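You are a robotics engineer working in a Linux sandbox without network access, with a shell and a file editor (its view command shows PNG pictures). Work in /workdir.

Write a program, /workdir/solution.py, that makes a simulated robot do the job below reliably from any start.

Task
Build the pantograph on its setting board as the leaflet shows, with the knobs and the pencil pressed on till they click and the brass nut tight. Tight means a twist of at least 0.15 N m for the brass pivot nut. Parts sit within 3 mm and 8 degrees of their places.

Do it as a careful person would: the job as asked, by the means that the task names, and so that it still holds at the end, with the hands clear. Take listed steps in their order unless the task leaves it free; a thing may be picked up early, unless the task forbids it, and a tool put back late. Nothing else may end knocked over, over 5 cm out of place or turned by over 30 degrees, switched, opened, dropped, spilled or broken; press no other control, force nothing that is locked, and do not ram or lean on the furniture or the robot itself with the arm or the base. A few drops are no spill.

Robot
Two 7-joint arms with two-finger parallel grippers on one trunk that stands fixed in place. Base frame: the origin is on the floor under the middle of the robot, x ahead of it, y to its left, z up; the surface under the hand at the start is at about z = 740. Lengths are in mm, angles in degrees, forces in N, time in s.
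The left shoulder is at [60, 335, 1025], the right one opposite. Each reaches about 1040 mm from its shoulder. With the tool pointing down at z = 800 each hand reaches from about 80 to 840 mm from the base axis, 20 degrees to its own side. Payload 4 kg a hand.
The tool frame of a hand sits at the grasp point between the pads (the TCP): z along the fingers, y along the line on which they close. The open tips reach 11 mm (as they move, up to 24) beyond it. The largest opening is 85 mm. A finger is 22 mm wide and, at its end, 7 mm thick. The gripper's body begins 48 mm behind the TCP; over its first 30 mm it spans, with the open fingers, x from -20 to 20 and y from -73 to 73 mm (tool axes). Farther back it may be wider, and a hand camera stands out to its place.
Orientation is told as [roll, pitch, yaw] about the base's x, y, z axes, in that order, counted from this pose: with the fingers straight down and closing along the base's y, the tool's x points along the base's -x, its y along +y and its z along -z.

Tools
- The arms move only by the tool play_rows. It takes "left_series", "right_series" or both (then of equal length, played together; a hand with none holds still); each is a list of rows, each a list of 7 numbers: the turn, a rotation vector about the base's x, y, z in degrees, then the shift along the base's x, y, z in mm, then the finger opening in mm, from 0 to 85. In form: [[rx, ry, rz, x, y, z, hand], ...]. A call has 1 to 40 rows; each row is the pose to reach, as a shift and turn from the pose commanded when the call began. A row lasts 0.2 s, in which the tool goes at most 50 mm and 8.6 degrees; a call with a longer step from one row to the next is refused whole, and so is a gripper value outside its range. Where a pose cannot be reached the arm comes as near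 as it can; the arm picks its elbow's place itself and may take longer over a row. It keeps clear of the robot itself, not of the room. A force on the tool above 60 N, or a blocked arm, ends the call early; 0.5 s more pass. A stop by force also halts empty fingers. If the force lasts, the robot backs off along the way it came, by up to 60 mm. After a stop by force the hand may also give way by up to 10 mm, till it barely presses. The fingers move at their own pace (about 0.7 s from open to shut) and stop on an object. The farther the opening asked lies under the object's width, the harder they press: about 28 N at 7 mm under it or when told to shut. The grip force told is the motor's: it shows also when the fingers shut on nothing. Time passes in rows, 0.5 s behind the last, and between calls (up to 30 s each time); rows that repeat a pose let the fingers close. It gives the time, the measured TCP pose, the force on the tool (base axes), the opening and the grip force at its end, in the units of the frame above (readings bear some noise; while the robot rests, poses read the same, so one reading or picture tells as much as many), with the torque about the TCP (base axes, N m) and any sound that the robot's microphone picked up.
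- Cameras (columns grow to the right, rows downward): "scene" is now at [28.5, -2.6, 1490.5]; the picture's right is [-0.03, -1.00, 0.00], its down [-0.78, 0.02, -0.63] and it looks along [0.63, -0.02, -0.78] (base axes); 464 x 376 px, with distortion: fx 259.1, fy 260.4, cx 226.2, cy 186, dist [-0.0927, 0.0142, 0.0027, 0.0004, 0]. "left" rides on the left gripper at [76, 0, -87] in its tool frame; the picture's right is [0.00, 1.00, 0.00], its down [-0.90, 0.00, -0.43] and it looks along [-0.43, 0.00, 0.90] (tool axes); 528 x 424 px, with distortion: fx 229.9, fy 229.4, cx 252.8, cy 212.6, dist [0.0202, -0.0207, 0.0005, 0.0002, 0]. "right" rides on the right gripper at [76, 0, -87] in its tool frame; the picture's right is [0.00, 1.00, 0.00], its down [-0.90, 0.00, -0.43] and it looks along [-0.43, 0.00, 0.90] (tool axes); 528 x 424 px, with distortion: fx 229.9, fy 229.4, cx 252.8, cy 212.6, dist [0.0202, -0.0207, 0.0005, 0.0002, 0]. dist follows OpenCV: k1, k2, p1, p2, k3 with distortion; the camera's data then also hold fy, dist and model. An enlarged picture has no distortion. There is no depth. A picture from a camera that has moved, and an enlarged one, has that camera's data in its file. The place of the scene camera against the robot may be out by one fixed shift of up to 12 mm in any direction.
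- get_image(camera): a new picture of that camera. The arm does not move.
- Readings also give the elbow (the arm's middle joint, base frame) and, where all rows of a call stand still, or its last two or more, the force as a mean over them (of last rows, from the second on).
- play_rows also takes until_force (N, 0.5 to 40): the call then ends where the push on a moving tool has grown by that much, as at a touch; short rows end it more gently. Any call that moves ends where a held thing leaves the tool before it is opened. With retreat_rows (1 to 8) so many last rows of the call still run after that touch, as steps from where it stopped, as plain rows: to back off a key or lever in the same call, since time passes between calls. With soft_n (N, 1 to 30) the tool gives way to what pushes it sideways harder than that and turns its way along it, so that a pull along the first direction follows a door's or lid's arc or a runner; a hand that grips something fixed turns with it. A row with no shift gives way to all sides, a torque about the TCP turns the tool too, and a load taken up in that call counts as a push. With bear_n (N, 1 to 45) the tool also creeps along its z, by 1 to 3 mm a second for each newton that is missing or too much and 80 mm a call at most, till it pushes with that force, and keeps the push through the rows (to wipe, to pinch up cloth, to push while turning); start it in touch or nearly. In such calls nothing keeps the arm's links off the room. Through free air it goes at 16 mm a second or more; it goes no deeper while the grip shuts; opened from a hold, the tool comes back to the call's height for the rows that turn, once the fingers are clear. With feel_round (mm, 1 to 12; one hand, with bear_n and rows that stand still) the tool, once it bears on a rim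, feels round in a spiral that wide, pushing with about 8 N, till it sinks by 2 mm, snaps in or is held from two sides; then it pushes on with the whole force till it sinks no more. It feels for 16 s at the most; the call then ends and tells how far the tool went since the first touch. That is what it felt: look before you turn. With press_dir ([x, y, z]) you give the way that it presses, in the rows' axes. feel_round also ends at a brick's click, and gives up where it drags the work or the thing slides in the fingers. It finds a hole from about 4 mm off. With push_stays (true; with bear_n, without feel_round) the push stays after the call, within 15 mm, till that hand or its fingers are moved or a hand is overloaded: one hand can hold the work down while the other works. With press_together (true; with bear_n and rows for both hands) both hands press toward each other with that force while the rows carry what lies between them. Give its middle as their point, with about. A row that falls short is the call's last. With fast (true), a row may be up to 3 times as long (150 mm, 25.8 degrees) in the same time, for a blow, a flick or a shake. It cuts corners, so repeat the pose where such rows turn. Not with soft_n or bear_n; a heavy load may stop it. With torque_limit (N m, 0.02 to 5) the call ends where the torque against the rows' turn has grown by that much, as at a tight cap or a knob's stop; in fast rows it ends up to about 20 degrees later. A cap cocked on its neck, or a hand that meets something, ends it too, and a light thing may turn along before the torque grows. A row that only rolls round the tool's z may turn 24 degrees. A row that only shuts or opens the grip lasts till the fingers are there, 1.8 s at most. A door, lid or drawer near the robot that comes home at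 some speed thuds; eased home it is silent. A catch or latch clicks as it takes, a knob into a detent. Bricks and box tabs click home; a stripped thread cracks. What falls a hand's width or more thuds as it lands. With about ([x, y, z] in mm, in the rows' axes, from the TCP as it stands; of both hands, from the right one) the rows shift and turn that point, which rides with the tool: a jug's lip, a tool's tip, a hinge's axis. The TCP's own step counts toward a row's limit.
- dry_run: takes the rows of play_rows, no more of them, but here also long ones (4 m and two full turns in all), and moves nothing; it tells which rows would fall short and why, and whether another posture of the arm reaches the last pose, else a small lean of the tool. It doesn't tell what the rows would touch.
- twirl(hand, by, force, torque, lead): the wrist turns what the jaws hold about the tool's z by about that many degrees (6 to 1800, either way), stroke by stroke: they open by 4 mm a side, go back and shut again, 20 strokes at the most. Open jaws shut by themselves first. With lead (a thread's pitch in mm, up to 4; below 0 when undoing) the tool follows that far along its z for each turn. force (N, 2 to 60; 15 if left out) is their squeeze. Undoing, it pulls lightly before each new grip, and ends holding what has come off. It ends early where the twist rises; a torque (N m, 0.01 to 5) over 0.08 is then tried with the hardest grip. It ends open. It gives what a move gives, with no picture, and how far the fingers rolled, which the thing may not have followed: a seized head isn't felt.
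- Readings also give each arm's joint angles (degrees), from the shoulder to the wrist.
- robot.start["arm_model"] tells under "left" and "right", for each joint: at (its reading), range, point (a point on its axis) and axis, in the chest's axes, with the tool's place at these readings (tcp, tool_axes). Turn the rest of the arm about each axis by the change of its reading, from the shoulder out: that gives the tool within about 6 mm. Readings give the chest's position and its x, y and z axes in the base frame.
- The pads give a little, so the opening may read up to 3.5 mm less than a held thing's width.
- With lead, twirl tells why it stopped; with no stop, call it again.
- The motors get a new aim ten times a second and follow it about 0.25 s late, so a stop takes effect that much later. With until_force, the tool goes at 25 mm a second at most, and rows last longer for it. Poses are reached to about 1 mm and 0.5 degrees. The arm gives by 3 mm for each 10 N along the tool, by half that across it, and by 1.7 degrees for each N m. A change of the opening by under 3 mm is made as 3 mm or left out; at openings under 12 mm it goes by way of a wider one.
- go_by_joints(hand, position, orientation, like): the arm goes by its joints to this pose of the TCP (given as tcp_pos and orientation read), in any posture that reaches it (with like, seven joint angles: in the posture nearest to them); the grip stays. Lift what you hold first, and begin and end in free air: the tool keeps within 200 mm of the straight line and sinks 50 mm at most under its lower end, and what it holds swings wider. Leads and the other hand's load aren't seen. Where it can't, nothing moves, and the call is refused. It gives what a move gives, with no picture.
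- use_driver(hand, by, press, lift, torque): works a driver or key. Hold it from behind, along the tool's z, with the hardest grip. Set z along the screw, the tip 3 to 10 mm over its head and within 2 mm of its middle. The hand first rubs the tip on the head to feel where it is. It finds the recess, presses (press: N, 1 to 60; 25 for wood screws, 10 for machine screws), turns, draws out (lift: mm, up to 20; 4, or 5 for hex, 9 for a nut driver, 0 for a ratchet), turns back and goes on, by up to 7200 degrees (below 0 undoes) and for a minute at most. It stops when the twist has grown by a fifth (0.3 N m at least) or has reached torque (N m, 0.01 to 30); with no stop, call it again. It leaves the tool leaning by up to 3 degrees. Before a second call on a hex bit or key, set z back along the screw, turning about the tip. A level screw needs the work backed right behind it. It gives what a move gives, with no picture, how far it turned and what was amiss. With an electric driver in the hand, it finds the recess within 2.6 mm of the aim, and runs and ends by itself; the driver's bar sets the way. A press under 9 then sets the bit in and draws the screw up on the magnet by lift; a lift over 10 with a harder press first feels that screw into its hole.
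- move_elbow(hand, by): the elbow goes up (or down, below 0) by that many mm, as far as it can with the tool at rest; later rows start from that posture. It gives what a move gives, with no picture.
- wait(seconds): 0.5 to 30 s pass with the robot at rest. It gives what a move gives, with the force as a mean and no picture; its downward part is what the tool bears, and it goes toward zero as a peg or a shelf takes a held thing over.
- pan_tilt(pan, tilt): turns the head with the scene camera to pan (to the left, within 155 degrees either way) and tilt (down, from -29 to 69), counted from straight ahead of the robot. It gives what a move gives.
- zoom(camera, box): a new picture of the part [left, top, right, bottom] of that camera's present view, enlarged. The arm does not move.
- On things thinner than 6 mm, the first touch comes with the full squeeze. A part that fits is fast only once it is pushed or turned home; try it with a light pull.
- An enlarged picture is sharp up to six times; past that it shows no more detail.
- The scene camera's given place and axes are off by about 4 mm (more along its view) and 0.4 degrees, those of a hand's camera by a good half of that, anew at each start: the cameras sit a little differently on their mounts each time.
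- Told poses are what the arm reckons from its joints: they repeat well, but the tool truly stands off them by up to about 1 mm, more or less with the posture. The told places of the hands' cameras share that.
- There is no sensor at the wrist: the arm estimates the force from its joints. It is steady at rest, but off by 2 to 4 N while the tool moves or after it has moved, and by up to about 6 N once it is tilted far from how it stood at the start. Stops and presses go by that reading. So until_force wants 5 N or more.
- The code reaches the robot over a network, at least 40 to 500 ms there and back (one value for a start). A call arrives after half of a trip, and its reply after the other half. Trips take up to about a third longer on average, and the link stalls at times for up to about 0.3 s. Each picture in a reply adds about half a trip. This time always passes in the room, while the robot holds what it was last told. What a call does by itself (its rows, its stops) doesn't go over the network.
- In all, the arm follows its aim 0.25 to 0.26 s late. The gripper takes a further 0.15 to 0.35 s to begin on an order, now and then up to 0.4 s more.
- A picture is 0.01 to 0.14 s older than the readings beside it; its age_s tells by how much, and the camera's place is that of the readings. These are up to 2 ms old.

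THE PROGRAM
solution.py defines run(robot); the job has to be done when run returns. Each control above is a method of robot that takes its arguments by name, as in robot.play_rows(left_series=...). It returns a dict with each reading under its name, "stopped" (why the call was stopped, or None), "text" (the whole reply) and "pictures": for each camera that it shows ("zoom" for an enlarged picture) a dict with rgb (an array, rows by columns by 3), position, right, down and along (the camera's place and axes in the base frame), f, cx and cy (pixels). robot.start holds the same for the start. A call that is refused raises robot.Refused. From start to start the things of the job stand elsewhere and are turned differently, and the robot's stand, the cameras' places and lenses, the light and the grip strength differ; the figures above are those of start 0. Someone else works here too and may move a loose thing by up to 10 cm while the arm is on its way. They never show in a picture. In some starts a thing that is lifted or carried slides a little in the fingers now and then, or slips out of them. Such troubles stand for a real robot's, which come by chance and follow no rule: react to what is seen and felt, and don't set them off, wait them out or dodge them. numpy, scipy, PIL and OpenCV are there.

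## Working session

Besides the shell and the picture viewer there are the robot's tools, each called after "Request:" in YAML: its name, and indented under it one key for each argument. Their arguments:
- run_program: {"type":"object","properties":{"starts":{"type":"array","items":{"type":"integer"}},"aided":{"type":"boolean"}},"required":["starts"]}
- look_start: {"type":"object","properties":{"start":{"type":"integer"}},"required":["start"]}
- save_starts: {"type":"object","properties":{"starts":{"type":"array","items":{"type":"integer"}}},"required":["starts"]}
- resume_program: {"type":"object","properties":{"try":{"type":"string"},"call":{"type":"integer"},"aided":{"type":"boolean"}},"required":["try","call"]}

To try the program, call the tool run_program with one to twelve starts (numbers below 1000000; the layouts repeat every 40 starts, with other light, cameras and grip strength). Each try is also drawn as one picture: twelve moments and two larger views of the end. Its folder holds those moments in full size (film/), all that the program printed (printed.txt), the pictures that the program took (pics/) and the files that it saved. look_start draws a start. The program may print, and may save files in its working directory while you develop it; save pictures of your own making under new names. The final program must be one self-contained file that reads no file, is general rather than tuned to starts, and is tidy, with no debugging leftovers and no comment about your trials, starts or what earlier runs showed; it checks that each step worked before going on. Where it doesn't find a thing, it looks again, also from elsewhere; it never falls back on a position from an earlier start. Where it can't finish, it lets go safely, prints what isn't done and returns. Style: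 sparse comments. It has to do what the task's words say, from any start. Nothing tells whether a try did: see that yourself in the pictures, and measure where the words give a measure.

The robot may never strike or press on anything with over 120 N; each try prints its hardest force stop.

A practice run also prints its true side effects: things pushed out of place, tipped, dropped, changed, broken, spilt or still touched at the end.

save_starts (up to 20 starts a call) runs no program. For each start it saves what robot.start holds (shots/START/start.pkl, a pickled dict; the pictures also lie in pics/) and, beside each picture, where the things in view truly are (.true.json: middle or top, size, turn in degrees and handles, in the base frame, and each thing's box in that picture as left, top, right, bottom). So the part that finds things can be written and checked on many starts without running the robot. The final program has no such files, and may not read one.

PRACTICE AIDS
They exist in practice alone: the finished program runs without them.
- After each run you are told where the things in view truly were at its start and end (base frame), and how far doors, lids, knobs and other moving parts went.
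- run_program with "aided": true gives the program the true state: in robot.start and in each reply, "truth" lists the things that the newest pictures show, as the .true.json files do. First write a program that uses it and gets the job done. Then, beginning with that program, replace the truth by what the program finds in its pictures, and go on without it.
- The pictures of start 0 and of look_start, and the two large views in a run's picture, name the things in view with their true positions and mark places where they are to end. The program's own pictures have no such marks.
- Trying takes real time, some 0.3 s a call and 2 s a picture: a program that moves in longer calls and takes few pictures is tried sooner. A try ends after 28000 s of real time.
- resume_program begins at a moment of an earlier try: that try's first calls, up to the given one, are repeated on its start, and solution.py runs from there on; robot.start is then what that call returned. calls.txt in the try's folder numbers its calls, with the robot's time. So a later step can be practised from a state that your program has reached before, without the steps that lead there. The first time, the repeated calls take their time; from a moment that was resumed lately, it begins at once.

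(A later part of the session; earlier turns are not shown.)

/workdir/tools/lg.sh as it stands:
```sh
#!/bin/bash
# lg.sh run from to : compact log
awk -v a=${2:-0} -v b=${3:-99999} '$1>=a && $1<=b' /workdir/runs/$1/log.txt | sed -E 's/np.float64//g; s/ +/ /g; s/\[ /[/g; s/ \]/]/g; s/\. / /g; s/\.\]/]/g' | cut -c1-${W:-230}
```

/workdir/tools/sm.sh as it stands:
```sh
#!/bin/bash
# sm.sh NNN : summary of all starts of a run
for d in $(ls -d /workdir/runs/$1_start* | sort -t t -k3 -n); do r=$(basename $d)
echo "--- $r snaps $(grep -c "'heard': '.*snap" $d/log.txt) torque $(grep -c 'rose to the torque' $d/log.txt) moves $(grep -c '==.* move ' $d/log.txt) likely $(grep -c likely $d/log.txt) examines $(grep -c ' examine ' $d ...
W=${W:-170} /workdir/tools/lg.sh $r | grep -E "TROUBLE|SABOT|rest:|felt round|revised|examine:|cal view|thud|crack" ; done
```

Request:
run_program:
  starts: [120,122,124,127,129,131,133,135,137,139,141,143]

```text
start 120: the program ran to its end; ended at 829 s after 372 calls; force stops 0; side effects: none; picture: runs/029_start120/film.png
truly, at the start (base frame, mm): white glide middle [704.0, 358.0, 776.0], turned -150.0 degrees; white glide middle [773.0, 310.0, 776.0], turned -28.0 degrees; red tracer middle [532.0, 371.0, 764.0], turned 73.0 degrees; white glide middle [488.0, 371.0, 764.0], turned -18.0 degrees; plain long bar middle [620.0, 165.0, 764.0], turned -180.0 degrees; short bar middle [620.0, 230.0, 764.0], turned 180.0 degrees; pencil bar middle [620.0, -285.0, 770.0], turned -180.0 degrees; short bar middle [620.0, -350.0, 764.0], turned 180.0 degrees; pivot knob middle [453.0, -373.0, 747.0], turned 131.0 degrees; pivot knob middle [538.0, -459.0, 759.0], turned -116.0 degrees; pivot knob middle [788.0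, -456.0, 747.0], turned 61.0 degrees; pivot knob middle [521.0, -354.0, 759.0], turned 135.0 degrees; brass pivot nut middle [495.0, -169.0, 759.0], turned 80.0 degrees; collared pencil middle [745.0, -360.0, 801.0], turned -90.0 degrees; setting board middle [645.0, -60.0, 776.0], turned -90.0 degrees; pantograph parts board middle [620.0, -60.0, 774.0], turned -90.0 degrees
truly, at the end (base frame, mm): white glide middle [661.0, -129.0, 783.0], turned 165.0 degrees; white glide middle [746.0, -60.0, 783.0], turned -29.0 degrees; red tracer middle [576.0, -59.0, 783.0], turned 23.0 degrees; white glide middle [661.0, 10.0, 783.0], turned -48.0 degrees; plain long bar middle [661.0, 10.0, 788.0], turned 140.0 degrees; short bar middle [619.0, -24.0, 796.0], turned 39.0 degrees; pencil bar middle [661.0, -129.0, 802.0], turned -141.0 degrees; short bar middle [619.0, -94.0, 788.0], turned 140.0 degrees; pivot knob middle [576.0, -59.0, 807.0], turned -169.0 degrees; pivot knob middle [661.0, 10.0, 807.0], turned -71.0 degrees; pivot knob middle [746.0, -60.0, 807.0], turned 91.0 degrees; pivot knob middle [661.0, -129.0, 807.0], turned 165.0 degrees; brass pivot nut middle [576.0, 80.0, 799.0], turned 67.0 degrees; collared pencil middle [576.0, -199.0, 806.0], turned -45.0 degrees

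start 122: the program ran to its end; ended at 1000 s after 429 calls; force stops 0; side effects: none; picture: runs/029_start122/film.png
truly, at the start (base frame, mm): white glide middle [783.0, 421.0, 764.0], turned -96.0 degrees; white glide middle [673.0, 466.0, 751.0], turned 175.0 degrees; red tracer middle [486.0, 120.0, 776.0], turned -150.0 degrees; white glide middle [738.0, 402.0, 776.0], turned -9.0 degrees; plain long bar middle [620.0, 215.0, 764.0], turned -180.0 degrees; short bar middle [620.0, 280.0, 764.0], turned -180.0 degrees; pencil bar middle [620.0, -235.0, 770.0], turned -180.0 degrees; short bar middle [620.0, -300.0, 764.0], turned -180.0 degrees; pivot knob middle [476.0, -111.0, 759.0], turned 17.0 degrees; pivot knob middle [490.0, -289.0, 759.0], turned -39.0 degrees; pivot knob middle [737.0, -366.0, 759.0], turned -136.0 degrees; pivot knob middle [584.0, -476.0, 747.0], turned -75.0 degrees; brass pivot nut middle [475.0, -445.0, 753.0], turned -10.0 degrees; collared pencil middle [745.0, -310.0, 801.0], turned -90.0 degrees; setting board middle [645.0, -10.0, 776.0], turned -90.0 degrees; pantograph parts board middle [620.0, -10.0, 774.0], turned -90.0 degrees
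truly, at the end (base frame, mm): white glide middle [661.0, -79.0, 783.0], turned -161.0 degrees; red tracer middle [576.0, -9.0, 783.0], turned -167.0 degrees; white glide middle [660.0, 61.0, 783.0], turned -68.0 degrees; plain long bar middle [660.0, 61.0, 788.0], turned 141.0 degrees; short bar middle [618.0, 26.0, 796.0], turned -141.0 degrees; pencil bar middle [661.0, -79.0, 802.0], turned -140.0 degrees; short bar middle [619.0, -44.0, 788.0], turned 141.0 degrees; pivot knob middle [746.0, -9.0, 807.0], turned 65.0 degrees; pivot knob middle [661.0, -79.0, 807.0], turned -25.0 degrees; pivot knob middle [660.0, 61.0, 807.0], turned -122.0 degrees; pivot knob middle [576.0, -9.0, 807.0], turned 1.0 degrees; brass pivot nut middle [575.0, 130.0, 799.0], turned 174.0 degrees; collared pencil middle [577.0, -149.0, 806.0], turned -58.0 degrees

start 124: the program ran to its end; ended at 841 s after 372 calls; force stops 0; side effects: none; picture: runs/029_start124/film.png
truly, at the start (base frame, mm): white glide middle [591.0, 416.0, 751.0], turned 177.0 degrees; white glide middle [783.0, 330.0, 751.0], turned -72.0 degrees; red tracer middle [468.0, 256.0, 776.0], turned -3.0 degrees; white glide middle [549.0, 387.0, 751.0], turned 174.0 degrees; plain long bar middle [570.0, 165.0, 764.0], turned -180.0 degrees; short bar middle [570.0, 230.0, 764.0], turned -180.0 degrees; pencil bar middle [570.0, -285.0, 770.0], turned -180.0 degrees; short bar middle [570.0, -350.0, 764.0], turned -180.0 degrees; pivot knob middle [695.0, -490.0, 747.0], turned -153.0 degrees; pivot knob middle [404.0, -328.0, 747.0], turned 53.0 degrees; pivot knob middle [470.0, -403.0, 759.0], turned -114.0 degrees; pivot knob middle [737.0, -470.0, 747.0], turned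 -20.0 degrees; brass pivot nut middle [580.0, -493.0, 747.0], turned -108.0 degrees; collared pencil middle [695.0, -360.0, 801.0], turned -90.0 degrees; setting board middle [595.0, -60.0, 776.0], turned -90.0 degrees; pantograph parts board middle [570.0, -60.0, 774.0], turned -90.0 degrees
truly, at the end (base frame, mm): white glide middle [696.0, -59.0, 783.0], turned 49.0 degrees; white glide middle [611.0, -129.0, 783.0], turned -60.0 degrees; red tracer middle [526.0, -59.0, 783.0], turned -33.0 degrees; white glide middle [610.0, 11.0, 783.0], turned -169.0 degrees; plain long bar middle [611.0, 11.0, 788.0], turned 141.0 degrees; short bar middle [569.0, -94.0, 788.0], turned 140.0 degrees; pencil bar middle [611.0, -129.0, 802.0], turned -140.0 degrees; short bar middle [568.0, -23.0, 796.0], turned -141.0 degrees; pivot knob middle [526.0, -59.0, 807.0], turned -17.0 degrees; pivot knob middle [611.0, -129.0, 807.0], turned 113.0 degrees; pivot knob middle [696.0, -59.0, 807.0], turned -84.0 degrees; pivot knob middle [610.0, 11.0, 807.0], turned 26.0 degrees; brass pivot nut middle [526.0, 81.0, 799.0], turned 1.0 degrees; collared pencil middle [526.0, -199.0, 806.0], turned -60.0 degrees

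start 127: the program ran to its end; ended at 908 s after 420 calls; force stops 0; side effects: none; picture: runs/029_start127/film.png
truly, at the start (base frame, mm): white glide middle [861.0, 353.0, 751.0], turned 88.0 degrees; white glide middle [468.0, 231.0, 776.0], turned 121.0 degrees; red tracer middle [542.0, 353.0, 776.0], turned -86.0 degrees; white glide middle [533.0, 274.0, 776.0], turned 145.0 degrees; plain long bar middle [620.0, 165.0, 764.0], turned -180.0 degrees; short bar middle [620.0, 230.0, 764.0], turned -180.0 degrees; pencil bar middle [620.0, -285.0, 770.0], turned -180.0 degrees; short bar middle [620.0, -350.0, 764.0], turned -180.0 degrees; pivot knob middle [640.0, -498.0, 749.0], turned -166.0 degrees; pivot knob middle [514.0, -405.0, 759.0], turned 2.0 degrees; pivot knob middle [484.0, -461.0, 759.0], turned -57.0 degrees; pivot knob middle [787.0, -491.0, 747.0], turned -22.0 degrees; brass pivot nut middle [452.0, -340.0, 753.0], turned -88.0 degrees; collared pencil middle [745.0, -360.0, 801.0], turned -90.0 degrees; pantograph parts board middle [620.0, -60.0, 774.0], turned -90.0 degrees; setting board middle [645.0, -60.0, 776.0], turned -90.0 degrees
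truly, at the end (base frame, mm): white glide middle [661.0, -129.0, 783.0], turned -48.0 degrees; white glide middle [745.0, -59.0, 783.0], turned 91.0 degrees; red tracer middle [575.0, -60.0, 783.0], turned -55.0 degrees; white glide middle [660.0, 11.0, 783.0], turned -170.0 degrees; plain long bar middle [660.0, 10.0, 788.0], turned 141.0 degrees; short bar middle [618.0, -25.0, 796.0], turned -141.0 degrees; pencil bar middle [661.0, -129.0, 802.0], turned -141.0 degrees; short bar middle [618.0, -94.0, 788.0], turned 141.0 degrees; pivot knob middle [575.0, -60.0, 807.0], turned -141.0 degrees; pivot knob middle [745.0, -59.0, 807.0], turned -28.0 degrees; pivot knob middle [660.0, 11.0, 807.0], turned 3.0 degrees; pivot knob middle [661.0, -129.0, 807.0], turned 23.0 degrees; brass pivot nut middle [575.0, 80.0, 799.0], turned -20.0 degrees; collared pencil middle [576.0, -199.0, 806.0], turned -59.0 degrees

start 129: the program ran to its end; ended at 985 s after 405 calls; force stops 0; side effects: none; picture: runs/029_start129/film.png
truly, at the start (base frame, mm): white glide middle [467.0, 109.0, 776.0], turned 136.0 degrees; white glide middle [516.0, 310.0, 776.0], turned 12.0 degrees; red tracer middle [765.0, 455.0, 776.0], turned 162.0 degrees; white glide middle [501.0, 362.0, 776.0], turned -91.0 degrees; plain long bar middle [620.0, 265.0, 764.0], turned -180.0 degrees; short bar middle [620.0, 330.0, 764.0], turned -180.0 degrees; pencil bar middle [620.0, -185.0, 770.0], turned -180.0 degrees; short bar middle [620.0, -250.0, 764.0], turned -180.0 degrees; pivot knob middle [774.0, -345.0, 759.0], turned -30.0 degrees; pivot knob middle [724.0, -317.0, 759.0], turned 118.0 degrees; pivot knob middle [430.0, -316.0, 747.0], turned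 92.0 degrees; pivot knob middle [519.0, -264.0, 759.0], turned 60.0 degrees; brass pivot nut middle [577.0, -378.0, 759.0], turned 162.0 degrees; collared pencil middle [745.0, -260.0, 801.0], turned -90.0 degrees; pantograph parts board middle [620.0, 40.0, 774.0], turned -90.0 degrees; setting board middle [645.0, 40.0, 776.0], turned -90.0 degrees
truly, at the end (base frame, mm): white glide middle [661.0, -30.0, 783.0], turned 107.0 degrees; white glide middle [746.0, 41.0, 783.0], turned 42.0 degrees; red tracer middle [576.0, 41.0, 783.0], turned 117.0 degrees; white glide middle [661.0, 111.0, 783.0], turned -122.0 degrees; plain long bar middle [661.0, 111.0, 788.0], turned 141.0 degrees; short bar middle [618.0, 6.0, 788.0], turned 140.0 degrees; pencil bar middle [661.0, -29.0, 802.0], turned -140.0 degrees; short bar middle [619.0, 77.0, 796.0], turned -141.0 degrees; pivot knob middle [661.0, -30.0, 807.0], turned -28.0 degrees; pivot knob middle [746.0, 41.0, 807.0], turned 118.0 degrees; pivot knob middle [576.0, 41.0, 807.0], turned 91.0 degrees; pivot knob middle [661.0, 111.0, 807.0], turned 27.0 degrees; brass pivot nut middle [576.0, 181.0, 799.0], turned -127.0 degrees; collared pencil middle [576.0, -100.0, 806.0], turned -75.0 degrees

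start 131: the program ran to its end; ended at 911 s after 428 calls; force stops 0; side effects: none; picture: runs/029_start131/film.png
truly, at the start (base frame, mm): white glide middle [406.0, 252.0, 753.0], turned 49.0 degrees; white glide middle [428.0, 320.0, 776.0], turned 145.0 degrees; red tracer middle [614.0, 371.0, 753.0], turned 156.0 degrees; white glide middle [693.0, 347.0, 776.0], turned 97.0 degrees; plain long bar middle [570.0, 165.0, 764.0], turned -180.0 degrees; short bar middle [570.0, 230.0, 764.0], turned -180.0 degrees; pencil bar middle [570.0, -285.0, 770.0], turned -180.0 degrees; short bar middle [570.0, -350.0, 764.0], turned -180.0 degrees; pivot knob middle [566.0, -492.0, 747.0], turned 38.0 degrees; pivot knob middle [611.0, -510.0, 747.0], turned 163.0 degrees; pivot knob middle [455.0, -345.0, 759.0], turned 24.0 degrees; pivot knob middle [401.0, -479.0, 747.0], turned 125.0 degrees; brass pivot nut middle [578.0, -427.0, 759.0], turned -126.0 degrees; collared pencil middle [695.0, -360.0, 801.0], turned -90.0 degrees; setting board middle [595.0, -60.0, 776.0], turned -90.0 degrees; pantograph parts board middle [570.0, -60.0, 774.0], turned -90.0 degrees
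truly, at the end (base frame, mm): white glide middle [611.0, -129.0, 783.0], turned 27.0 degrees; white glide middle [611.0, 11.0, 783.0], turned 115.0 degrees; red tracer middle [526.0, -59.0, 783.0], turned -59.0 degrees; white glide middle [696.0, -59.0, 783.0], turned 68.0 degrees; plain long bar middle [611.0, 11.0, 788.0], turned 141.0 degrees; short bar middle [569.0, -94.0, 788.0], turned 140.0 degrees; pencil bar middle [612.0, -129.0, 802.0], turned -140.0 degrees; short bar middle [569.0, -24.0, 796.0], turned -141.0 degrees; pivot knob middle [526.0, -59.0, 807.0], turned 38.0 degrees; pivot knob middle [696.0, -59.0, 807.0], turned 53.0 degrees; brass pivot nut middle [526.0, 81.0, 799.0], turned -165.0 degrees; collared pencil middle [527.0, -200.0, 806.0], turned -60.0 degrees

start 133: the program ran to its end; ended at 1195 s after 480 calls; force stops 0; side effects: none; picture: runs/029_start133/film.png
truly, at the start (base frame, mm): white glide middle [503.0, 390.0, 776.0], turned 61.0 degrees; white glide middle [496.0, 140.0, 776.0], turned -126.0 degrees; red tracer middle [604.0, 423.0, 764.0], turned 64.0 degrees; white glide middle [690.0, 403.0, 776.0], turned -15.0 degrees; plain long bar middle [620.0, 215.0, 764.0], turned -180.0 degrees; short bar middle [620.0, 280.0, 764.0], turned -180.0 degrees; pencil bar middle [620.0, -235.0, 770.0], turned -180.0 degrees; short bar middle [620.0, -300.0, 764.0], turned -180.0 degrees; pivot knob middle [491.0, -382.0, 759.0], turned -116.0 degrees; pivot knob middle [453.0, -350.0, 747.0], turned -137.0 degrees; pivot knob middle [747.0, -441.0, 749.0], turned 178.0 degrees; pivot knob middle [451.0, -423.0, 749.0], turned 103.0 degrees; brass pivot nut middle [453.0, -131.0, 750.0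], turned -173.0 degrees; collared pencil middle [745.0, -310.0, 801.0], turned -90.0 degrees; pantograph parts board middle [620.0, -10.0, 774.0], turned -90.0 degrees; setting board middle [645.0, -10.0, 776.0], turned -90.0 degrees
truly, at the end (base frame, mm): white glide middle [660.0, 60.0, 783.0], turned 68.0 degrees; white glide middle [745.0, -10.0, 783.0], turned -156.0 degrees; red tracer middle [576.0, -10.0, 783.0], turned 11.0 degrees; white glide middle [661.0, -80.0, 783.0], turned -62.0 degrees; plain long bar middle [660.0, 60.0, 788.0], turned 141.0 degrees; short bar middle [618.0, 26.0, 796.0], turned -140.0 degrees; pencil bar middle [661.0, -80.0, 802.0], turned -140.0 degrees; short bar middle [618.0, -45.0, 788.0], turned 141.0 degrees; pivot knob middle [576.0, -10.0, 807.0], turned -14.0 degrees; brass pivot nut middle [575.0, 130.0, 799.0], turned 136.0 degrees; collared pencil middle [577.0, -150.0, 806.0], turned -57.0 degrees

start 135: the program ran to its end; ended at 1049 s after 405 calls; force stops 0; side effects: none; picture: runs/029_start135/film.png
truly, at the start (base frame, mm): white glide middle [704.0, 381.0, 776.0], turned -179.0 degrees; white glide middle [408.0, 308.0, 753.0], turned -114.0 degrees; red tracer middle [611.0, 456.0, 751.0], turned 168.0 degrees; white glide middle [644.0, 460.0, 751.0], turned 0.0 degrees; plain long bar middle [570.0, 215.0, 764.0], turned -180.0 degrees; short bar middle [570.0, 280.0, 764.0], turned 180.0 degrees; pencil bar middle [570.0, -235.0, 770.0], turned -180.0 degrees; short bar middle [570.0, -300.0, 764.0], turned 180.0 degrees; pivot knob middle [509.0, -427.0, 759.0], turned -177.0 degrees; pivot knob middle [676.0, -404.0, 759.0], turned -151.0 degrees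; pivot knob middle [389.0, -389.0, 747.0], turned 121.0 degrees; pivot knob middle [465.0, -322.0, 759.0], turned 57.0 degrees; brass pivot nut middle [515.0, -384.0, 759.0], turned -153.0 degrees; collared pencil middle [695.0, -310.0, 801.0], turned -90.0 degrees; setting board middle [595.0, -10.0, 776.0], turned -90.0 degrees; pantograph parts board middle [570.0, -10.0, 774.0], turned -90.0 degrees
truly, at the end (base frame, mm): white glide middle [696.0, -10.0, 783.0], turned 150.0 degrees; white glide middle [611.0, -80.0, 783.0], turned 155.0 degrees; red tracer middle [526.0, -9.0, 783.0], turned 139.0 degrees; white glide middle [611.0, 61.0, 783.0], turned -104.0 degrees; plain long bar middle [611.0, 61.0, 788.0], turned 140.0 degrees; short bar middle [568.0, -44.0, 788.0], turned 140.0 degrees; pencil bar middle [611.0, -80.0, 802.0], turned -140.0 degrees; short bar middle [569.0, 26.0, 796.0], turned -141.0 degrees; pivot knob middle [611.0, -80.0, 807.0], turned -177.0 degrees; pivot knob middle [696.0, -10.0, 807.0], turned -151.0 degrees; pivot knob middle [526.0, -9.0, 807.0], turned 160.0 degrees; pivot knob middle [611.0, 61.0, 807.0], turned 87.0 degrees; brass pivot nut middle [526.0, 130.0, 799.0], turned -71.0 degrees; collared pencil middle [526.0, -150.0, 806.0], turned -74.0 degrees

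start 137: the program ran to its end; ended at 1086 s after 481 calls; force stops 0; side effects: none; picture: runs/029_start137/film.png
truly, at the start (base frame, mm): white glide middle [452.0, 253.0, 764.0], turned 160.0 degrees; white glide middle [518.0, 298.0, 776.0], turned 116.0 degrees; red tracer middle [660.0, 401.0, 776.0], turned 135.0 degrees; white glide middle [786.0, 420.0, 764.0], turned 40.0 degrees; plain long bar middle [620.0, 215.0, 764.0], turned -180.0 degrees; short bar middle [620.0, 280.0, 764.0], turned -180.0 degrees; pencil bar middle [620.0, -235.0, 770.0], turned -180.0 degrees; short bar middle [620.0, -300.0, 764.0], turned -180.0 degrees; pivot knob middle [475.0, -89.0, 759.0], turned 149.0 degrees; pivot knob middle [420.0, -337.0, 747.0], turned 110.0 degrees; pivot knob middle [448.0, -401.0, 749.0], turned 90.0 degrees; pivot knob middle [657.0, -381.0, 759.0], turned 21.0 degrees; brass pivot nut middle [789.0, -421.0, 747.0], turned 23.0 degrees; collared pencil middle [745.0, -310.0, 801.0], turned -90.0 degrees; pantograph parts board middle [620.0, -10.0, 774.0], turned -90.0 degrees; setting board middle [645.0, -10.0, 776.0], turned -90.0 degrees
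truly, at the end (base frame, mm): white glide middle [661.0, -79.0, 783.0], turned -151.0 degrees; white glide middle [661.0, 61.0, 783.0], turned 101.0 degrees; red tracer middle [576.0, -9.0, 783.0], turned 88.0 degrees; plain long bar middle [661.0, 61.0, 788.0], turned 141.0 degrees; short bar middle [619.0, 26.0, 796.0], turned -141.0 degrees; pencil bar middle [662.0, -79.0, 802.0], turned -141.0 degrees; short bar middle [619.0, -44.0, 788.0], turned 140.0 degrees; pivot knob middle [746.0, -9.0, 807.0], turned -165.0 degrees; pivot knob middle [576.0, -9.0, 807.0], turned 149.0 degrees; pivot knob middle [661.0, -79.0, 807.0], turned -10.0 degrees; pivot knob middle [661.0, 61.0, 807.0], turned 97.0 degrees; brass pivot nut middle [576.0, 130.0, 799.0], turned 47.0 degrees; collared pencil middle [577.0, -149.0, 806.0], turned -59.0 degrees

start 139: the program ran to its end; ended at 1157 s after 470 calls; force stops 0; side effects: none; picture: runs/029_start139/film.png
truly, at the start (base frame, mm): white glide middle [697.0, 369.0, 764.0], turned 90.0 degrees; white glide middle [784.0, 314.0, 751.0], turned -90.0 degrees; red tracer middle [517.0, 382.0, 751.0], turned -1.0 degrees; white glide middle [458.0, 255.0, 776.0], turned 77.0 degrees; plain long bar middle [570.0, 165.0, 764.0], turned -180.0 degrees; short bar middle [570.0, 230.0, 764.0], turned -180.0 degrees; pencil bar middle [570.0, -285.0, 770.0], turned -180.0 degrees; short bar middle [570.0, -350.0, 764.0], turned -180.0 degrees; pivot knob middle [405.0, -440.0, 749.0], turned 75.0 degrees; pivot knob middle [478.0, -327.0, 759.0], turned 170.0 degrees; pivot knob middle [468.0, -537.0, 749.0], turned -9.0 degrees; pivot knob middle [423.0, -246.0, 759.0], turned -143.0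 degrees; brass pivot nut middle [404.0, -401.0, 749.0], turned 10.0 degrees; collared pencil middle [695.0, -360.0, 801.0], turned -90.0 degrees; setting board middle [595.0, -60.0, 776.0], turned -90.0 degrees; pantograph parts board middle [570.0, -60.0, 774.0], turned -90.0 degrees
truly, at the end (base frame, mm): white glide middle [696.0, -59.0, 783.0], turned 59.0 degrees; white glide middle [611.0, -129.0, 783.0], turned -86.0 degrees; red tracer middle [526.0, -60.0, 783.0], turned 140.0 degrees; white glide middle [611.0, 10.0, 783.0], turned 47.0 degrees; plain long bar middle [611.0, 11.0, 788.0], turned 141.0 degrees; short bar middle [568.0, -94.0, 788.0], turned 141.0 degrees; pencil bar middle [611.0, -129.0, 802.0], turned -140.0 degrees; short bar middle [569.0, -24.0, 796.0], turned -141.0 degrees; pivot knob middle [526.0, -60.0, 807.0], turned 109.0 degrees; pivot knob middle [696.0, -59.0, 807.0], turned 155.0 degrees; pivot knob middle [611.0, 10.0, 807.0], turned -112.0 degrees; brass pivot nut middle [526.0, 80.0, 799.0], turned 88.0 degrees; collared pencil middle [526.0, -199.0, 806.0], turned -60.0 degrees

start 141: the program ran to its end; ended at 902 s after 389 calls; force stops 0; side effects: none; picture: runs/029_start141/film.png
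truly, at the start (base frame, mm): white glide middle [606.0, 505.0, 776.0], turned 49.0 degrees; white glide middle [477.0, 353.0, 776.0], turned -69.0 degrees; red tracer middle [484.0, 555.0, 751.0], turned 171.0 degrees; white glide middle [766.0, 568.0, 751.0], turned -180.0 degrees; plain long bar middle [620.0, 315.0, 764.0], turned -180.0 degrees; short bar middle [620.0, 380.0, 764.0], turned 180.0 degrees; pencil bar middle [620.0, -135.0, 770.0], turned -180.0 degrees; short bar middle [620.0, -200.0, 764.0], turned 180.0 degrees; pivot knob middle [723.0, -275.0, 759.0], turned -16.0 degrees; pivot knob middle [469.0, -92.0, 759.0], turned 132.0 degrees; pivot knob middle [606.0, -286.0, 759.0], turned 71.0 degrees; pivot knob middle [762.0, -328.0, 759.0], turned 96.0 degrees; brass pivot nut middle [493.0, -252.0, 759.0], turned -147.0 degrees; collared pencil middle [745.0, -210.0, 801.0], turned -90.0 degrees; pantograph parts board middle [620.0, 90.0, 774.0], turned -90.0 degrees; setting board middle [645.0, 90.0, 776.0], turned -90.0 degrees
truly, at the end (base frame, mm): white glide middle [746.0, 91.0, 783.0], turned 34.0 degrees; white glide middle [661.0, 161.0, 783.0], turned -100.0 degrees; red tracer middle [576.0, 90.0, 783.0], turned -117.0 degrees; plain long bar middle [661.0, 160.0, 788.0], turned 141.0 degrees; short bar middle [619.0, 56.0, 788.0], turned 140.0 degrees; pencil bar middle [661.0, 21.0, 802.0], turned -141.0 degrees; short bar middle [619.0, 126.0, 796.0], turned -141.0 degrees; pivot knob middle [576.0, 90.0, 807.0], turned 30.0 degrees; pivot knob middle [746.0, 91.0, 807.0], turned 177.0 degrees; pivot knob middle [661.0, 21.0, 807.0], turned 131.0 degrees; pivot knob middle [661.0, 161.0, 807.0], turned 110.0 degrees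; brass pivot nut middle [575.0, 230.0, 799.0], turned -157.0 degrees; collared pencil middle [576.0, -49.0, 806.0], turned -74.0 degrees

start 143: the program ran to its end; ended at 1138 s after 523 calls; force stops 0; side effects: none; picture: runs/029_start143/film.png
truly, at the start (base frame, mm): white glide middle [471.0, 163.0, 776.0], turned 123.0 degrees; white glide middle [476.0, 39.0, 776.0], turned -136.0 degrees; red tracer middle [751.0, 277.0, 776.0], turned 177.0 degrees; white glide middle [514.0, 318.0, 764.0], turned -69.0 degrees; plain long bar middle [620.0, 115.0, 764.0], turned -180.0 degrees; short bar middle [620.0, 180.0, 764.0], turned -180.0 degrees; pencil bar middle [620.0, -335.0, 770.0], turned -180.0 degrees; short bar middle [620.0, -400.0, 764.0], turned -180.0 degrees; pivot knob middle [817.0, -492.0, 747.0], turned -71.0 degrees; pivot knob middle [419.0, -503.0, 747.0], turned -97.0 degrees; pivot knob middle [424.0, -329.0, 747.0], turned -121.0 degrees; pivot knob middle [653.0, -491.0, 759.0], turned 86.0 degrees; brass pivot nut middle [450.0, -247.0, 753.0], turned -84.0 degrees; collared pencil middle [745.0, -410.0, 801.0], turned -90.0 degrees; pantograph parts board middle [620.0, -110.0, 774.0], turned -90.0 degrees; setting board middle [645.0, -110.0, 776.0], turned -90.0 degrees
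truly, at the end (base frame, mm): white glide middle [661.0, -40.0, 783.0], turned 92.0 degrees; white glide middle [746.0, -110.0, 783.0], turned 179.0 degrees; red tracer middle [576.0, -110.0, 783.0], turned 147.0 degrees; white glide middle [661.0, -180.0, 783.0], turned 128.0 degrees; plain long bar middle [661.0, -40.0, 788.0], turned 141.0 degrees; short bar middle [619.0, -74.0, 796.0], turned 39.0 degrees; pencil bar middle [661.0, -180.0, 802.0], turned -140.0 degrees; short bar middle [619.0, -144.0, 788.0], turned 140.0 degrees; pivot knob middle [576.0, -110.0, 807.0], turned 135.0 degrees; pivot knob middle [661.0, -40.0, 807.0], turned -46.0 degrees; pivot knob middle [661.0, -180.0, 807.0], turned 19.0 degrees; pivot knob middle [746.0, -110.0, 807.0], turned 116.0 degrees; brass pivot nut middle [576.0, 30.0, 799.0], turned -142.0 degrees; collared pencil middle [577.0, -250.0, 806.0], turned -45.0 degrees
```

```bash
cd /workdir && tools/sm.sh 029 | cut -c1-150; grep -H "BOARD MOVED" runs/029_*/log.txt | cut -c1-170; for d in runs/029_*; do grep " board " $d/log.txt | tail -1 | cut -c1-70; done; grep -h " inspect " runs/029*/log.txt | awk '{print $NF}' | sort -n | head -8 | tr '\n' ' '; echo;  grep -h "in hand" runs/029*/log.txt | sed -E 's/.*score ([0-9.]+) ([0-9.]+) width (.*)/\1:\3/' | sort -n | head -6 | tr '\n' ' '
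```

```text
--- 029_start120 snaps 5 torque 2 moves 0 likely 14 examines 15 
--- 029_start122 snaps 5 torque 2 moves 4 likely 14 examines 19 
--- 029_start124 snaps 5 torque 2 moves 1 likely 13 examines 17 
--- 029_start127 snaps 5 torque 2 moves 4 likely 13 examines 18 
--- 029_start129 snaps 5 torque 2 moves 3 likely 13 examines 17 
--- 029_start131 snaps 5 torque 2 moves 4 likely 13 examines 19 
--- 029_start133 snaps 5 torque 2 moves 3 likely 18 examines 24 
 352.8 #147 felt round [-0.95 0.32 -1.03] [0.4 -0.2 1.5] [-0.57 -1.25 0.16]
 423.1 #177 felt round [-0.41 0.9 -1.53] [2.4 -2 6.5] [-0.08 0.51 0.66]
 704.5 #329 TROUBLE the fingers did not get the knob
 816.7 #387 examine: go_by_joints was refused: it found no way there; nothing moved
--- 029_start135 snaps 5 torque 2 moves 3 likely 13 examines 18 
--- 029_start137 snaps 5 torque 2 moves 5 likely 17 examines 25 
 315.7 #145 felt round [-0.75 -0.01 -1.16] [-0.9 -0.9 -0.6] [-0.48 -0.6 -0.01]
 550.7 #286 TROUBLE the knob has moved
--- 029_start139 snaps 5 torque 2 moves 6 likely 14 examines 22 
--- 029_start141 snaps 5 torque 2 moves 2 likely 13 examines 17 
--- 029_start143 snaps 5 torque 2 moves 8 likely 14 examines 24 
 581.0 #310 TROUBLE the right arm was stopped: stopped in row 4 (right hand): the held thing left the tool; the commanded pose is now the measured one
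 833.0 #458 TROUBLE the left arm was stopped: stopped in row 5 (left hand): the held thing left the tool; the commanded pose is now the measured one
 817.8 #367 board [-119.32    0.62] 0.02 0.94
 986.1 #424 board [-119.28    0.24] 0.03 0.95
 821.4 #363 board [-119.21    0.83] -0.05 0.94
 896.8 #415 board [-119.61    0.39] 0.06 0.95
 970.8 #400 board [-119.36    0.41] 0.04 0.92
 891.2 #419 board [-119.3    0.6] -0.08 0.94
1165.1 #468 board [-119.74   -0.04] 0.04 0.93
1016.5 #395 board [-119.44    0.63] -0.05 0.93
1058.0 #471 board [-118.82    0.38] -0.03 0.95
1133.1 #461 board [-119.34    0.39] 0.02 0.95
 872.0 #378 board [-119.41    0.07] 0.07 0.94
1126.5 #518 board [-119.13    0.05] 0.04 0.93
0.18 0.26 0.32 0.33 0.34 0.35 0.35 0.37 
0.44:17.9 0.55:20.0 0.57:13.9 0.57:14.1 0.57:6.0 0.58:13.9 
```

```bash
cd /workdir && W=190 tools/lg.sh 029_start133 690 850 | grep -v "  *inspect" | head -40; for d in runs/029_*; do awk -v n=$(basename $d) '/ inspect /{ if ($NF<0.36) {print n, $0; f=1; next} } f==1 && / examine /{print "     ", $0; f=0}' $d/log.txt | sed -E 's/ +/ /g' | cut -c1-150; done
```

```text
 692.1 #322 examine knob [-120.1 -339.65 -6.57] -> [-127.78 -342.76 -12.67] tilt 0.0 score 0.8
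 692.1 #322 == the knob on the right pin mount right price 5.56 part [-127.78 -342.76 -12.67] 0.0 pick [0 0 180] place [0 0 -150] to [14.85 -70 35] 0.0 w 18.0 [31 31] [0 0 20.4]
 696.4 #324 glance [-0.36 0.14 0] [0 0 0] score 0.85
 701.4 #327 closed 0.0 22.3 [0.71 0.09 0.5] [0.3 -3 0.4]
 701.4 #327 FAILED the fingers did not get the knob
 704.5 #329 TROUBLE the fingers did not get the knob
 707.3 #331 board [-120.06 -0.11] 0.06 0.93
 713.6 #335 examine knob [-128.14 -342.62 -12.67] -> [-118.57 -358.66 -5.44] tilt 149.81 score 0.16
 713.6 #335 wider knob [-128.14 -342.62 -12.67] -> [-120.91 -361.08 -10.86] tilt 108.06 score 0.17
 724.4 #339 examine knob [14.85 -70 35] -> [-0.54 -56.13 26.3] tilt 102.3 score 0.37
 724.4 #339 wider knob [14.85 -70 35] -> [-0.49 -56.12 26.14] tilt 102.35 score 0.37
 737.7 #344 likely knob 0.89 [-100 -282] 0
 744.9 #348 examine knob [-91.05 -287.06 -12.5] -> [-87.22 -288.96 -12.82] tilt 0.0 score 0.81
 751.5 #352 == the knob on the right pin mount right price 5.82 part [-87.22 -288.96 -12.82] 0.0 pick [0 0 -165] place [0 0 -150] to [14.85 -70 35] 0.0 w 18.0 [31 31] [0 0 20.4]
 755.5 #354 glance [-0.35 -0.02 0] [0 0 0] score 0.81
 760.3 #357 closed 18.0 28.0 [-0 -0.18 0.15] [0.8 -1.4 0.6]
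 763.3 #359 in hand [-0.66 0.48 0.68] 0.33 score 0.67 0.68 width 18.0
 763.3 #359 mark [-0.24 0.05 0] 0.61
 768.4 #362 felt [0.29 0.03 1.2] [-1.3 -1.9 4.7] [-0.25 -0.17 -0.15]
 772.3 #366 glance [0.42 0.48 0.56] [0.62 -0.24 0] score 0.8
 779.2 #370 > play_rows stopped in row 5 (right hand): touch 
 781.7 #371 pressed 15 [0 0 -150] [1.65 0.06 1.09] [-3 -3.4 14.9]
 784.1 #372 > play_rows {'heard': 'snap'}
 784.1 #372 pressed 20 [0 0 -150] [1.75 0.16 0.09] [-5.1 -4.6 20.4]
 785.5 #373 == knob move right price 14.5 part [101.45 -431.21 -23.1] 88.75 pick [0 1.25 87.25] place [0 62 180] to [50 -340 -9.63] 28.0 w 18.0 [31 31] [-19.9 -0 7]
 793.8 #376 glance [-0.28 0.53 0] [0 -0 -0.56] score 0.64
 799.0 #379 closed 18.0 27.8 [0.01 -0.18 -0.32] [-0.7 -3.3 1.9]
 804.8 #381 in hand [0.85 0.24 -0.9] -1.3 score 0.78 0.78 width 18.0
 808.4 #383 set down [0.33 0.1 0.63] [2.6 -1.4 -0.7]
 812.3 #386 reset [33.8 69 54.3 126.4 16.7 -70.8 -53.3]
 816.7 #387 examine: go_by_joints was refused: it found no way there; nothing moved
 832.1 #392 likely knob 0.93 [30 -332] 0
 839.7 #396 examine knob [41.23 -337.94 -12.5] -> [44.91 -339.96 -12.59] tilt 0.0 score 0.81
 839.7 #396 == the knob on the tracer pin mount right price 5.3 part [44.91 -339.96 -12.59] 0.0 pick [0 0 180] place [0 0 -135] to [-70 0 35] 0.0 w 18.0 [31 31] [0 0 20.4]
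 843.7 #398 glance [-0.17 0.01 0] [0 0 0] score 0.86
 848.8 #401 closed 18.0 28.1 [-0.07 -0.12 0.42] [0.9 -2.4 1.1]
029_start124 828.1 #367 inspect the pencil [0.43 0.41 0. ] 0.18
 832.3 #371 examine pencil [ -70. -140. 33.3] -> [ -68.54 -139.5 33.87] tilt 0.0 score 0.55
029_start131 898.3 #423 inspect the pencil [2.05 0.37 0. ] 0.32
 902.8 #427 examine pencil [ -70. -140. 33.3] -> [ -68.1 -139.11 32.91] tilt 0.0 score 0.63
029_start133 1173.1 #472 inspect the pencil [ 1.19 -0.64 0. ] 0.35
 1184.3 #477 examine pencil [ -70. -140. 33.3] -> [ -68.57 -140.19 33.51] tilt 0.0 score 0.52
029_start135 1025.2 #399 inspect the pencil [ 1.03 -0.14 0. ] 0.34
 1038.2 #404 examine pencil [ -70. -140. 33.3] -> [ -68.41 -140.02 33.07] tilt 0.0 score 0.56
029_start137 1066.0 #475 inspect the pencil [1.21 0.35 0. ] 0.35
 1076.5 #480 examine pencil [ -70. -140. 33.3] -> [ -68.32 -139.22 33.71] tilt 0.0 score 0.52
029_start139 1141.5 #465 inspect the pencil [0.3 0.04 0. ] 0.26
 1147.1 #469 examine pencil [ -70. -140. 33.3] -> [ -69.03 -139.61 33.47] tilt 0.0 score 0.61
029_start141 878.9 #382 inspect the pencil [1.1 0.81 0. ] 0.33
 889.4 #387 examine pencil [ -70. -140. 33.3] -> [ -68.48 -138.72 34.48] tilt 0.0 score 0.57
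```

```bash
cd /workdir && sed -n 384,394p runs/029_start133/calls.txt; grep -l "go_by_joints was refused" runs/0*/log.txt; ls -d runs/0[12][0-9]_* | wc -l; grep -h " reset " runs/02*/log.txt | sed -E 's/.*\[ *//; s/\]//' | awk '$6<0' | wc -l; grep -h " reset " runs/02*/log.txt | wc -l
```

```text
384 809.5 s play_rows
385 810.9 s play_rows
386 812.3 s play_rows
387 816.7 s play_rows
388 819.7 s play_rows
389 832.1 s go_by_joints
390 832.6 s zoom
391 833.1 s zoom
392 833.6 s zoom
393 837.0 s play_rows
394 837.4 s zoom
runs/029_start133/log.txt
133
22
156
```

```bash
cd /workdir && ls && ls src tools && wc -l src/*.py && grep -n "def sits_at" -A25 src/90_main.py && grep -n "def follow_board" -A30 src/60_cell.py && grep -n "def rest" -A32 src/60_cell.py
```

```text
__pycache__
exp
pics
runs
shots
solution.py
src
start0
tools
view
src:
00_head.py
05_dev.py
10_geom.py
20_shapes.py
30_vision.py
40_arm.py
50_board.py
55_world.py
60_cell.py
65_find.py
70_plan.py
80_handle.py
90_main.py

tools:
build.sh
lg.sh
mont.py
names.py
sm.sh
sub.py
truth.py
     6 src/00_head.py
    41 src/05_dev.py
    95 src/10_geom.py
   137 src/20_shapes.py
   174 src/30_vision.py
   308 src/40_arm.py
    89 src/50_board.py
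   146 src/55_world.py
   179 src/60_cell.py
   263 src/65_find.py
   213 src/70_plan.py
   285 src/80_handle.py
   218 src/90_main.py
  2154 total
43:def sits_at(step, pose):
44-    off = (pose - step.pose)[:3, 3]
45-    turned = min(angle(spun[:3, 0], step.pose[:3, 0]) for spun in pose @ step.shape.spins)
46-    return (np.linalg.norm(off[:2]) < 3.5 and -4 < off[2] < step.rest + 3.5 and angle(pose[:3, 2], UP) < 9
47-            and (isinstance(step.shape, Turned) or turned < 4))
48-
49-
50-def part_at(cell, step):
51-    """The part that sits in a step's place, or None."""
52-    for part in cell.parts:
53-        if part.shape is step.shape and part.step is None and sits_at(step, part.pose):
54-            rise = np.clip((part.pose - step.pose)[2, 3], 0, step.rest) * (step.shape is NUT)
55-            part.step, part.pose = step, shifted(step.pose, rise * UP)
56-        if part.step is step:
57-            return part
58-    return None
59-
60-
61-def level_gap(first, second):
62-    """How far apart two parts, or a part and a step's place, are when seen from above."""
63-    a, b = (apply(thing.pose, thing.shape.skin[::7])[:, :2] for thing in (first, second))
64-    return np.linalg.norm(a[:, None] - b, axis=-1).min()
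65-
66-
67-def choose(cell, step, doubt):
68-    """The next move toward a step, as (part, plan, whether it mounts the part); no plan if it cannot be taken."""
115:    def follow_board(self):
116-        """Measures the board's outline from the head. If it has shifted, the world frame goes along."""
117-        self.park()
118-        view, foot = self.scene_view(around(np.zeros(3), 290)), vec(-120, 0, 0)
119-        keep("board", [view])  # DEV
120-        seen = find_sheet(view, BOARD, foot, (90, 90))
121-        board = np.eye(4) if seen is None else seen @ frame(at=-foot)
122-        if np.abs(apply(board, HOLES) - HOLES).max() > 1.5:
123-            note("BOARD MOVED", board[:2, 3], heading(board[:3, 0]))  # DEV
124-            self.move_frame(board)
125-            self.leaflet = None if self.leaflet is None else inverse(board) @ self.leaflet
126-            self.bare = Ground(self.leaflet)
127-            for part in [part for part in self.parts if part.step is None]:
128-                self.forget(part)
129-
130-    def calibrate(self):
131-        self.locate_board()
132-        holes = np.vstack([around(hole, 30) for hole in HOLES])
133-        overview = self.scene_view(holes)
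134-        behind = self.scene_view(np.array([(x, y, z) for x, z in ((140, TABLE), (400, 250)) for y in (-330, 330)]))
135-        for arm in self.arms[::-1]:
136-            views, offsets = [], []
137-            for sideways, lean, ahead, twist in ((20, 20, 0, 0), (-20, 20, -5, 0), (0, 20, -10, -75),
138-                                                 (0, 45, -25, 0), (0, 20, -10, 75)):
139-                pose = eye_pose(arm, vec(5, -30, 0), 280, sideways * arm.side, lean, ahead, twist * arm.side)
140-                try:
141-                    self.go(arm, pose, opening=85)
142-                    views.append(arm.shoot(holes))
143-                    offsets.append(arm.offset_in(views[-1]))
144-                except Trouble:
145-                    note("cal view:", _why())  # DEV
52:    def rest(self, arm, outward=0):
53-        """Takes the hand up and away, and the arm back to its elbow-up posture."""
54-        joints = arm.rest_joints(outward)
55-        pose = arm.base @ arm.forward(joints)[0]
56-        inward = unit((arm.shoulder - arm.pose[:3, 3]) * (1, 1, 0))
57-        rise = max(170 - arm.pose[2, 3], 0) * UP
58-        for goal in (pose, shifted(arm.pose, rise + 90 * inward), shifted(arm.pose, rise)):
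59-            try:
60-                way = self.way(arm, goal)
61-                if arm.predict(way) is not None:
62-                    arm.move(*way)
63-                    break
64-            except Trouble:
65-                note("rest:", _why())  # DEV
66-                continue
67-        if np.abs(arm.joints - joints).max() > 20:
68-            arm.take_posture(joints)
69-
70-    def park(self):
71-        if self.working:
72-            self.rest(self.working, self.PARKED)
73-        self.working = None
74-
75-    def use(self, arm):
76-        if self.working is not arm:
77-            self.park()
78-            self.working = arm
79-
80-    def go(self, arm, goal, opening=None, then=()):
81-        """Moves to the goal clear of everything, in a posture from which the later poses can be reached too."""
82-        self.use(arm)
83-        way = self.way(arm, goal, opening)
84-        if arm.predict(way + list(then)) is None or arm.drifted() and self.held is None:
```

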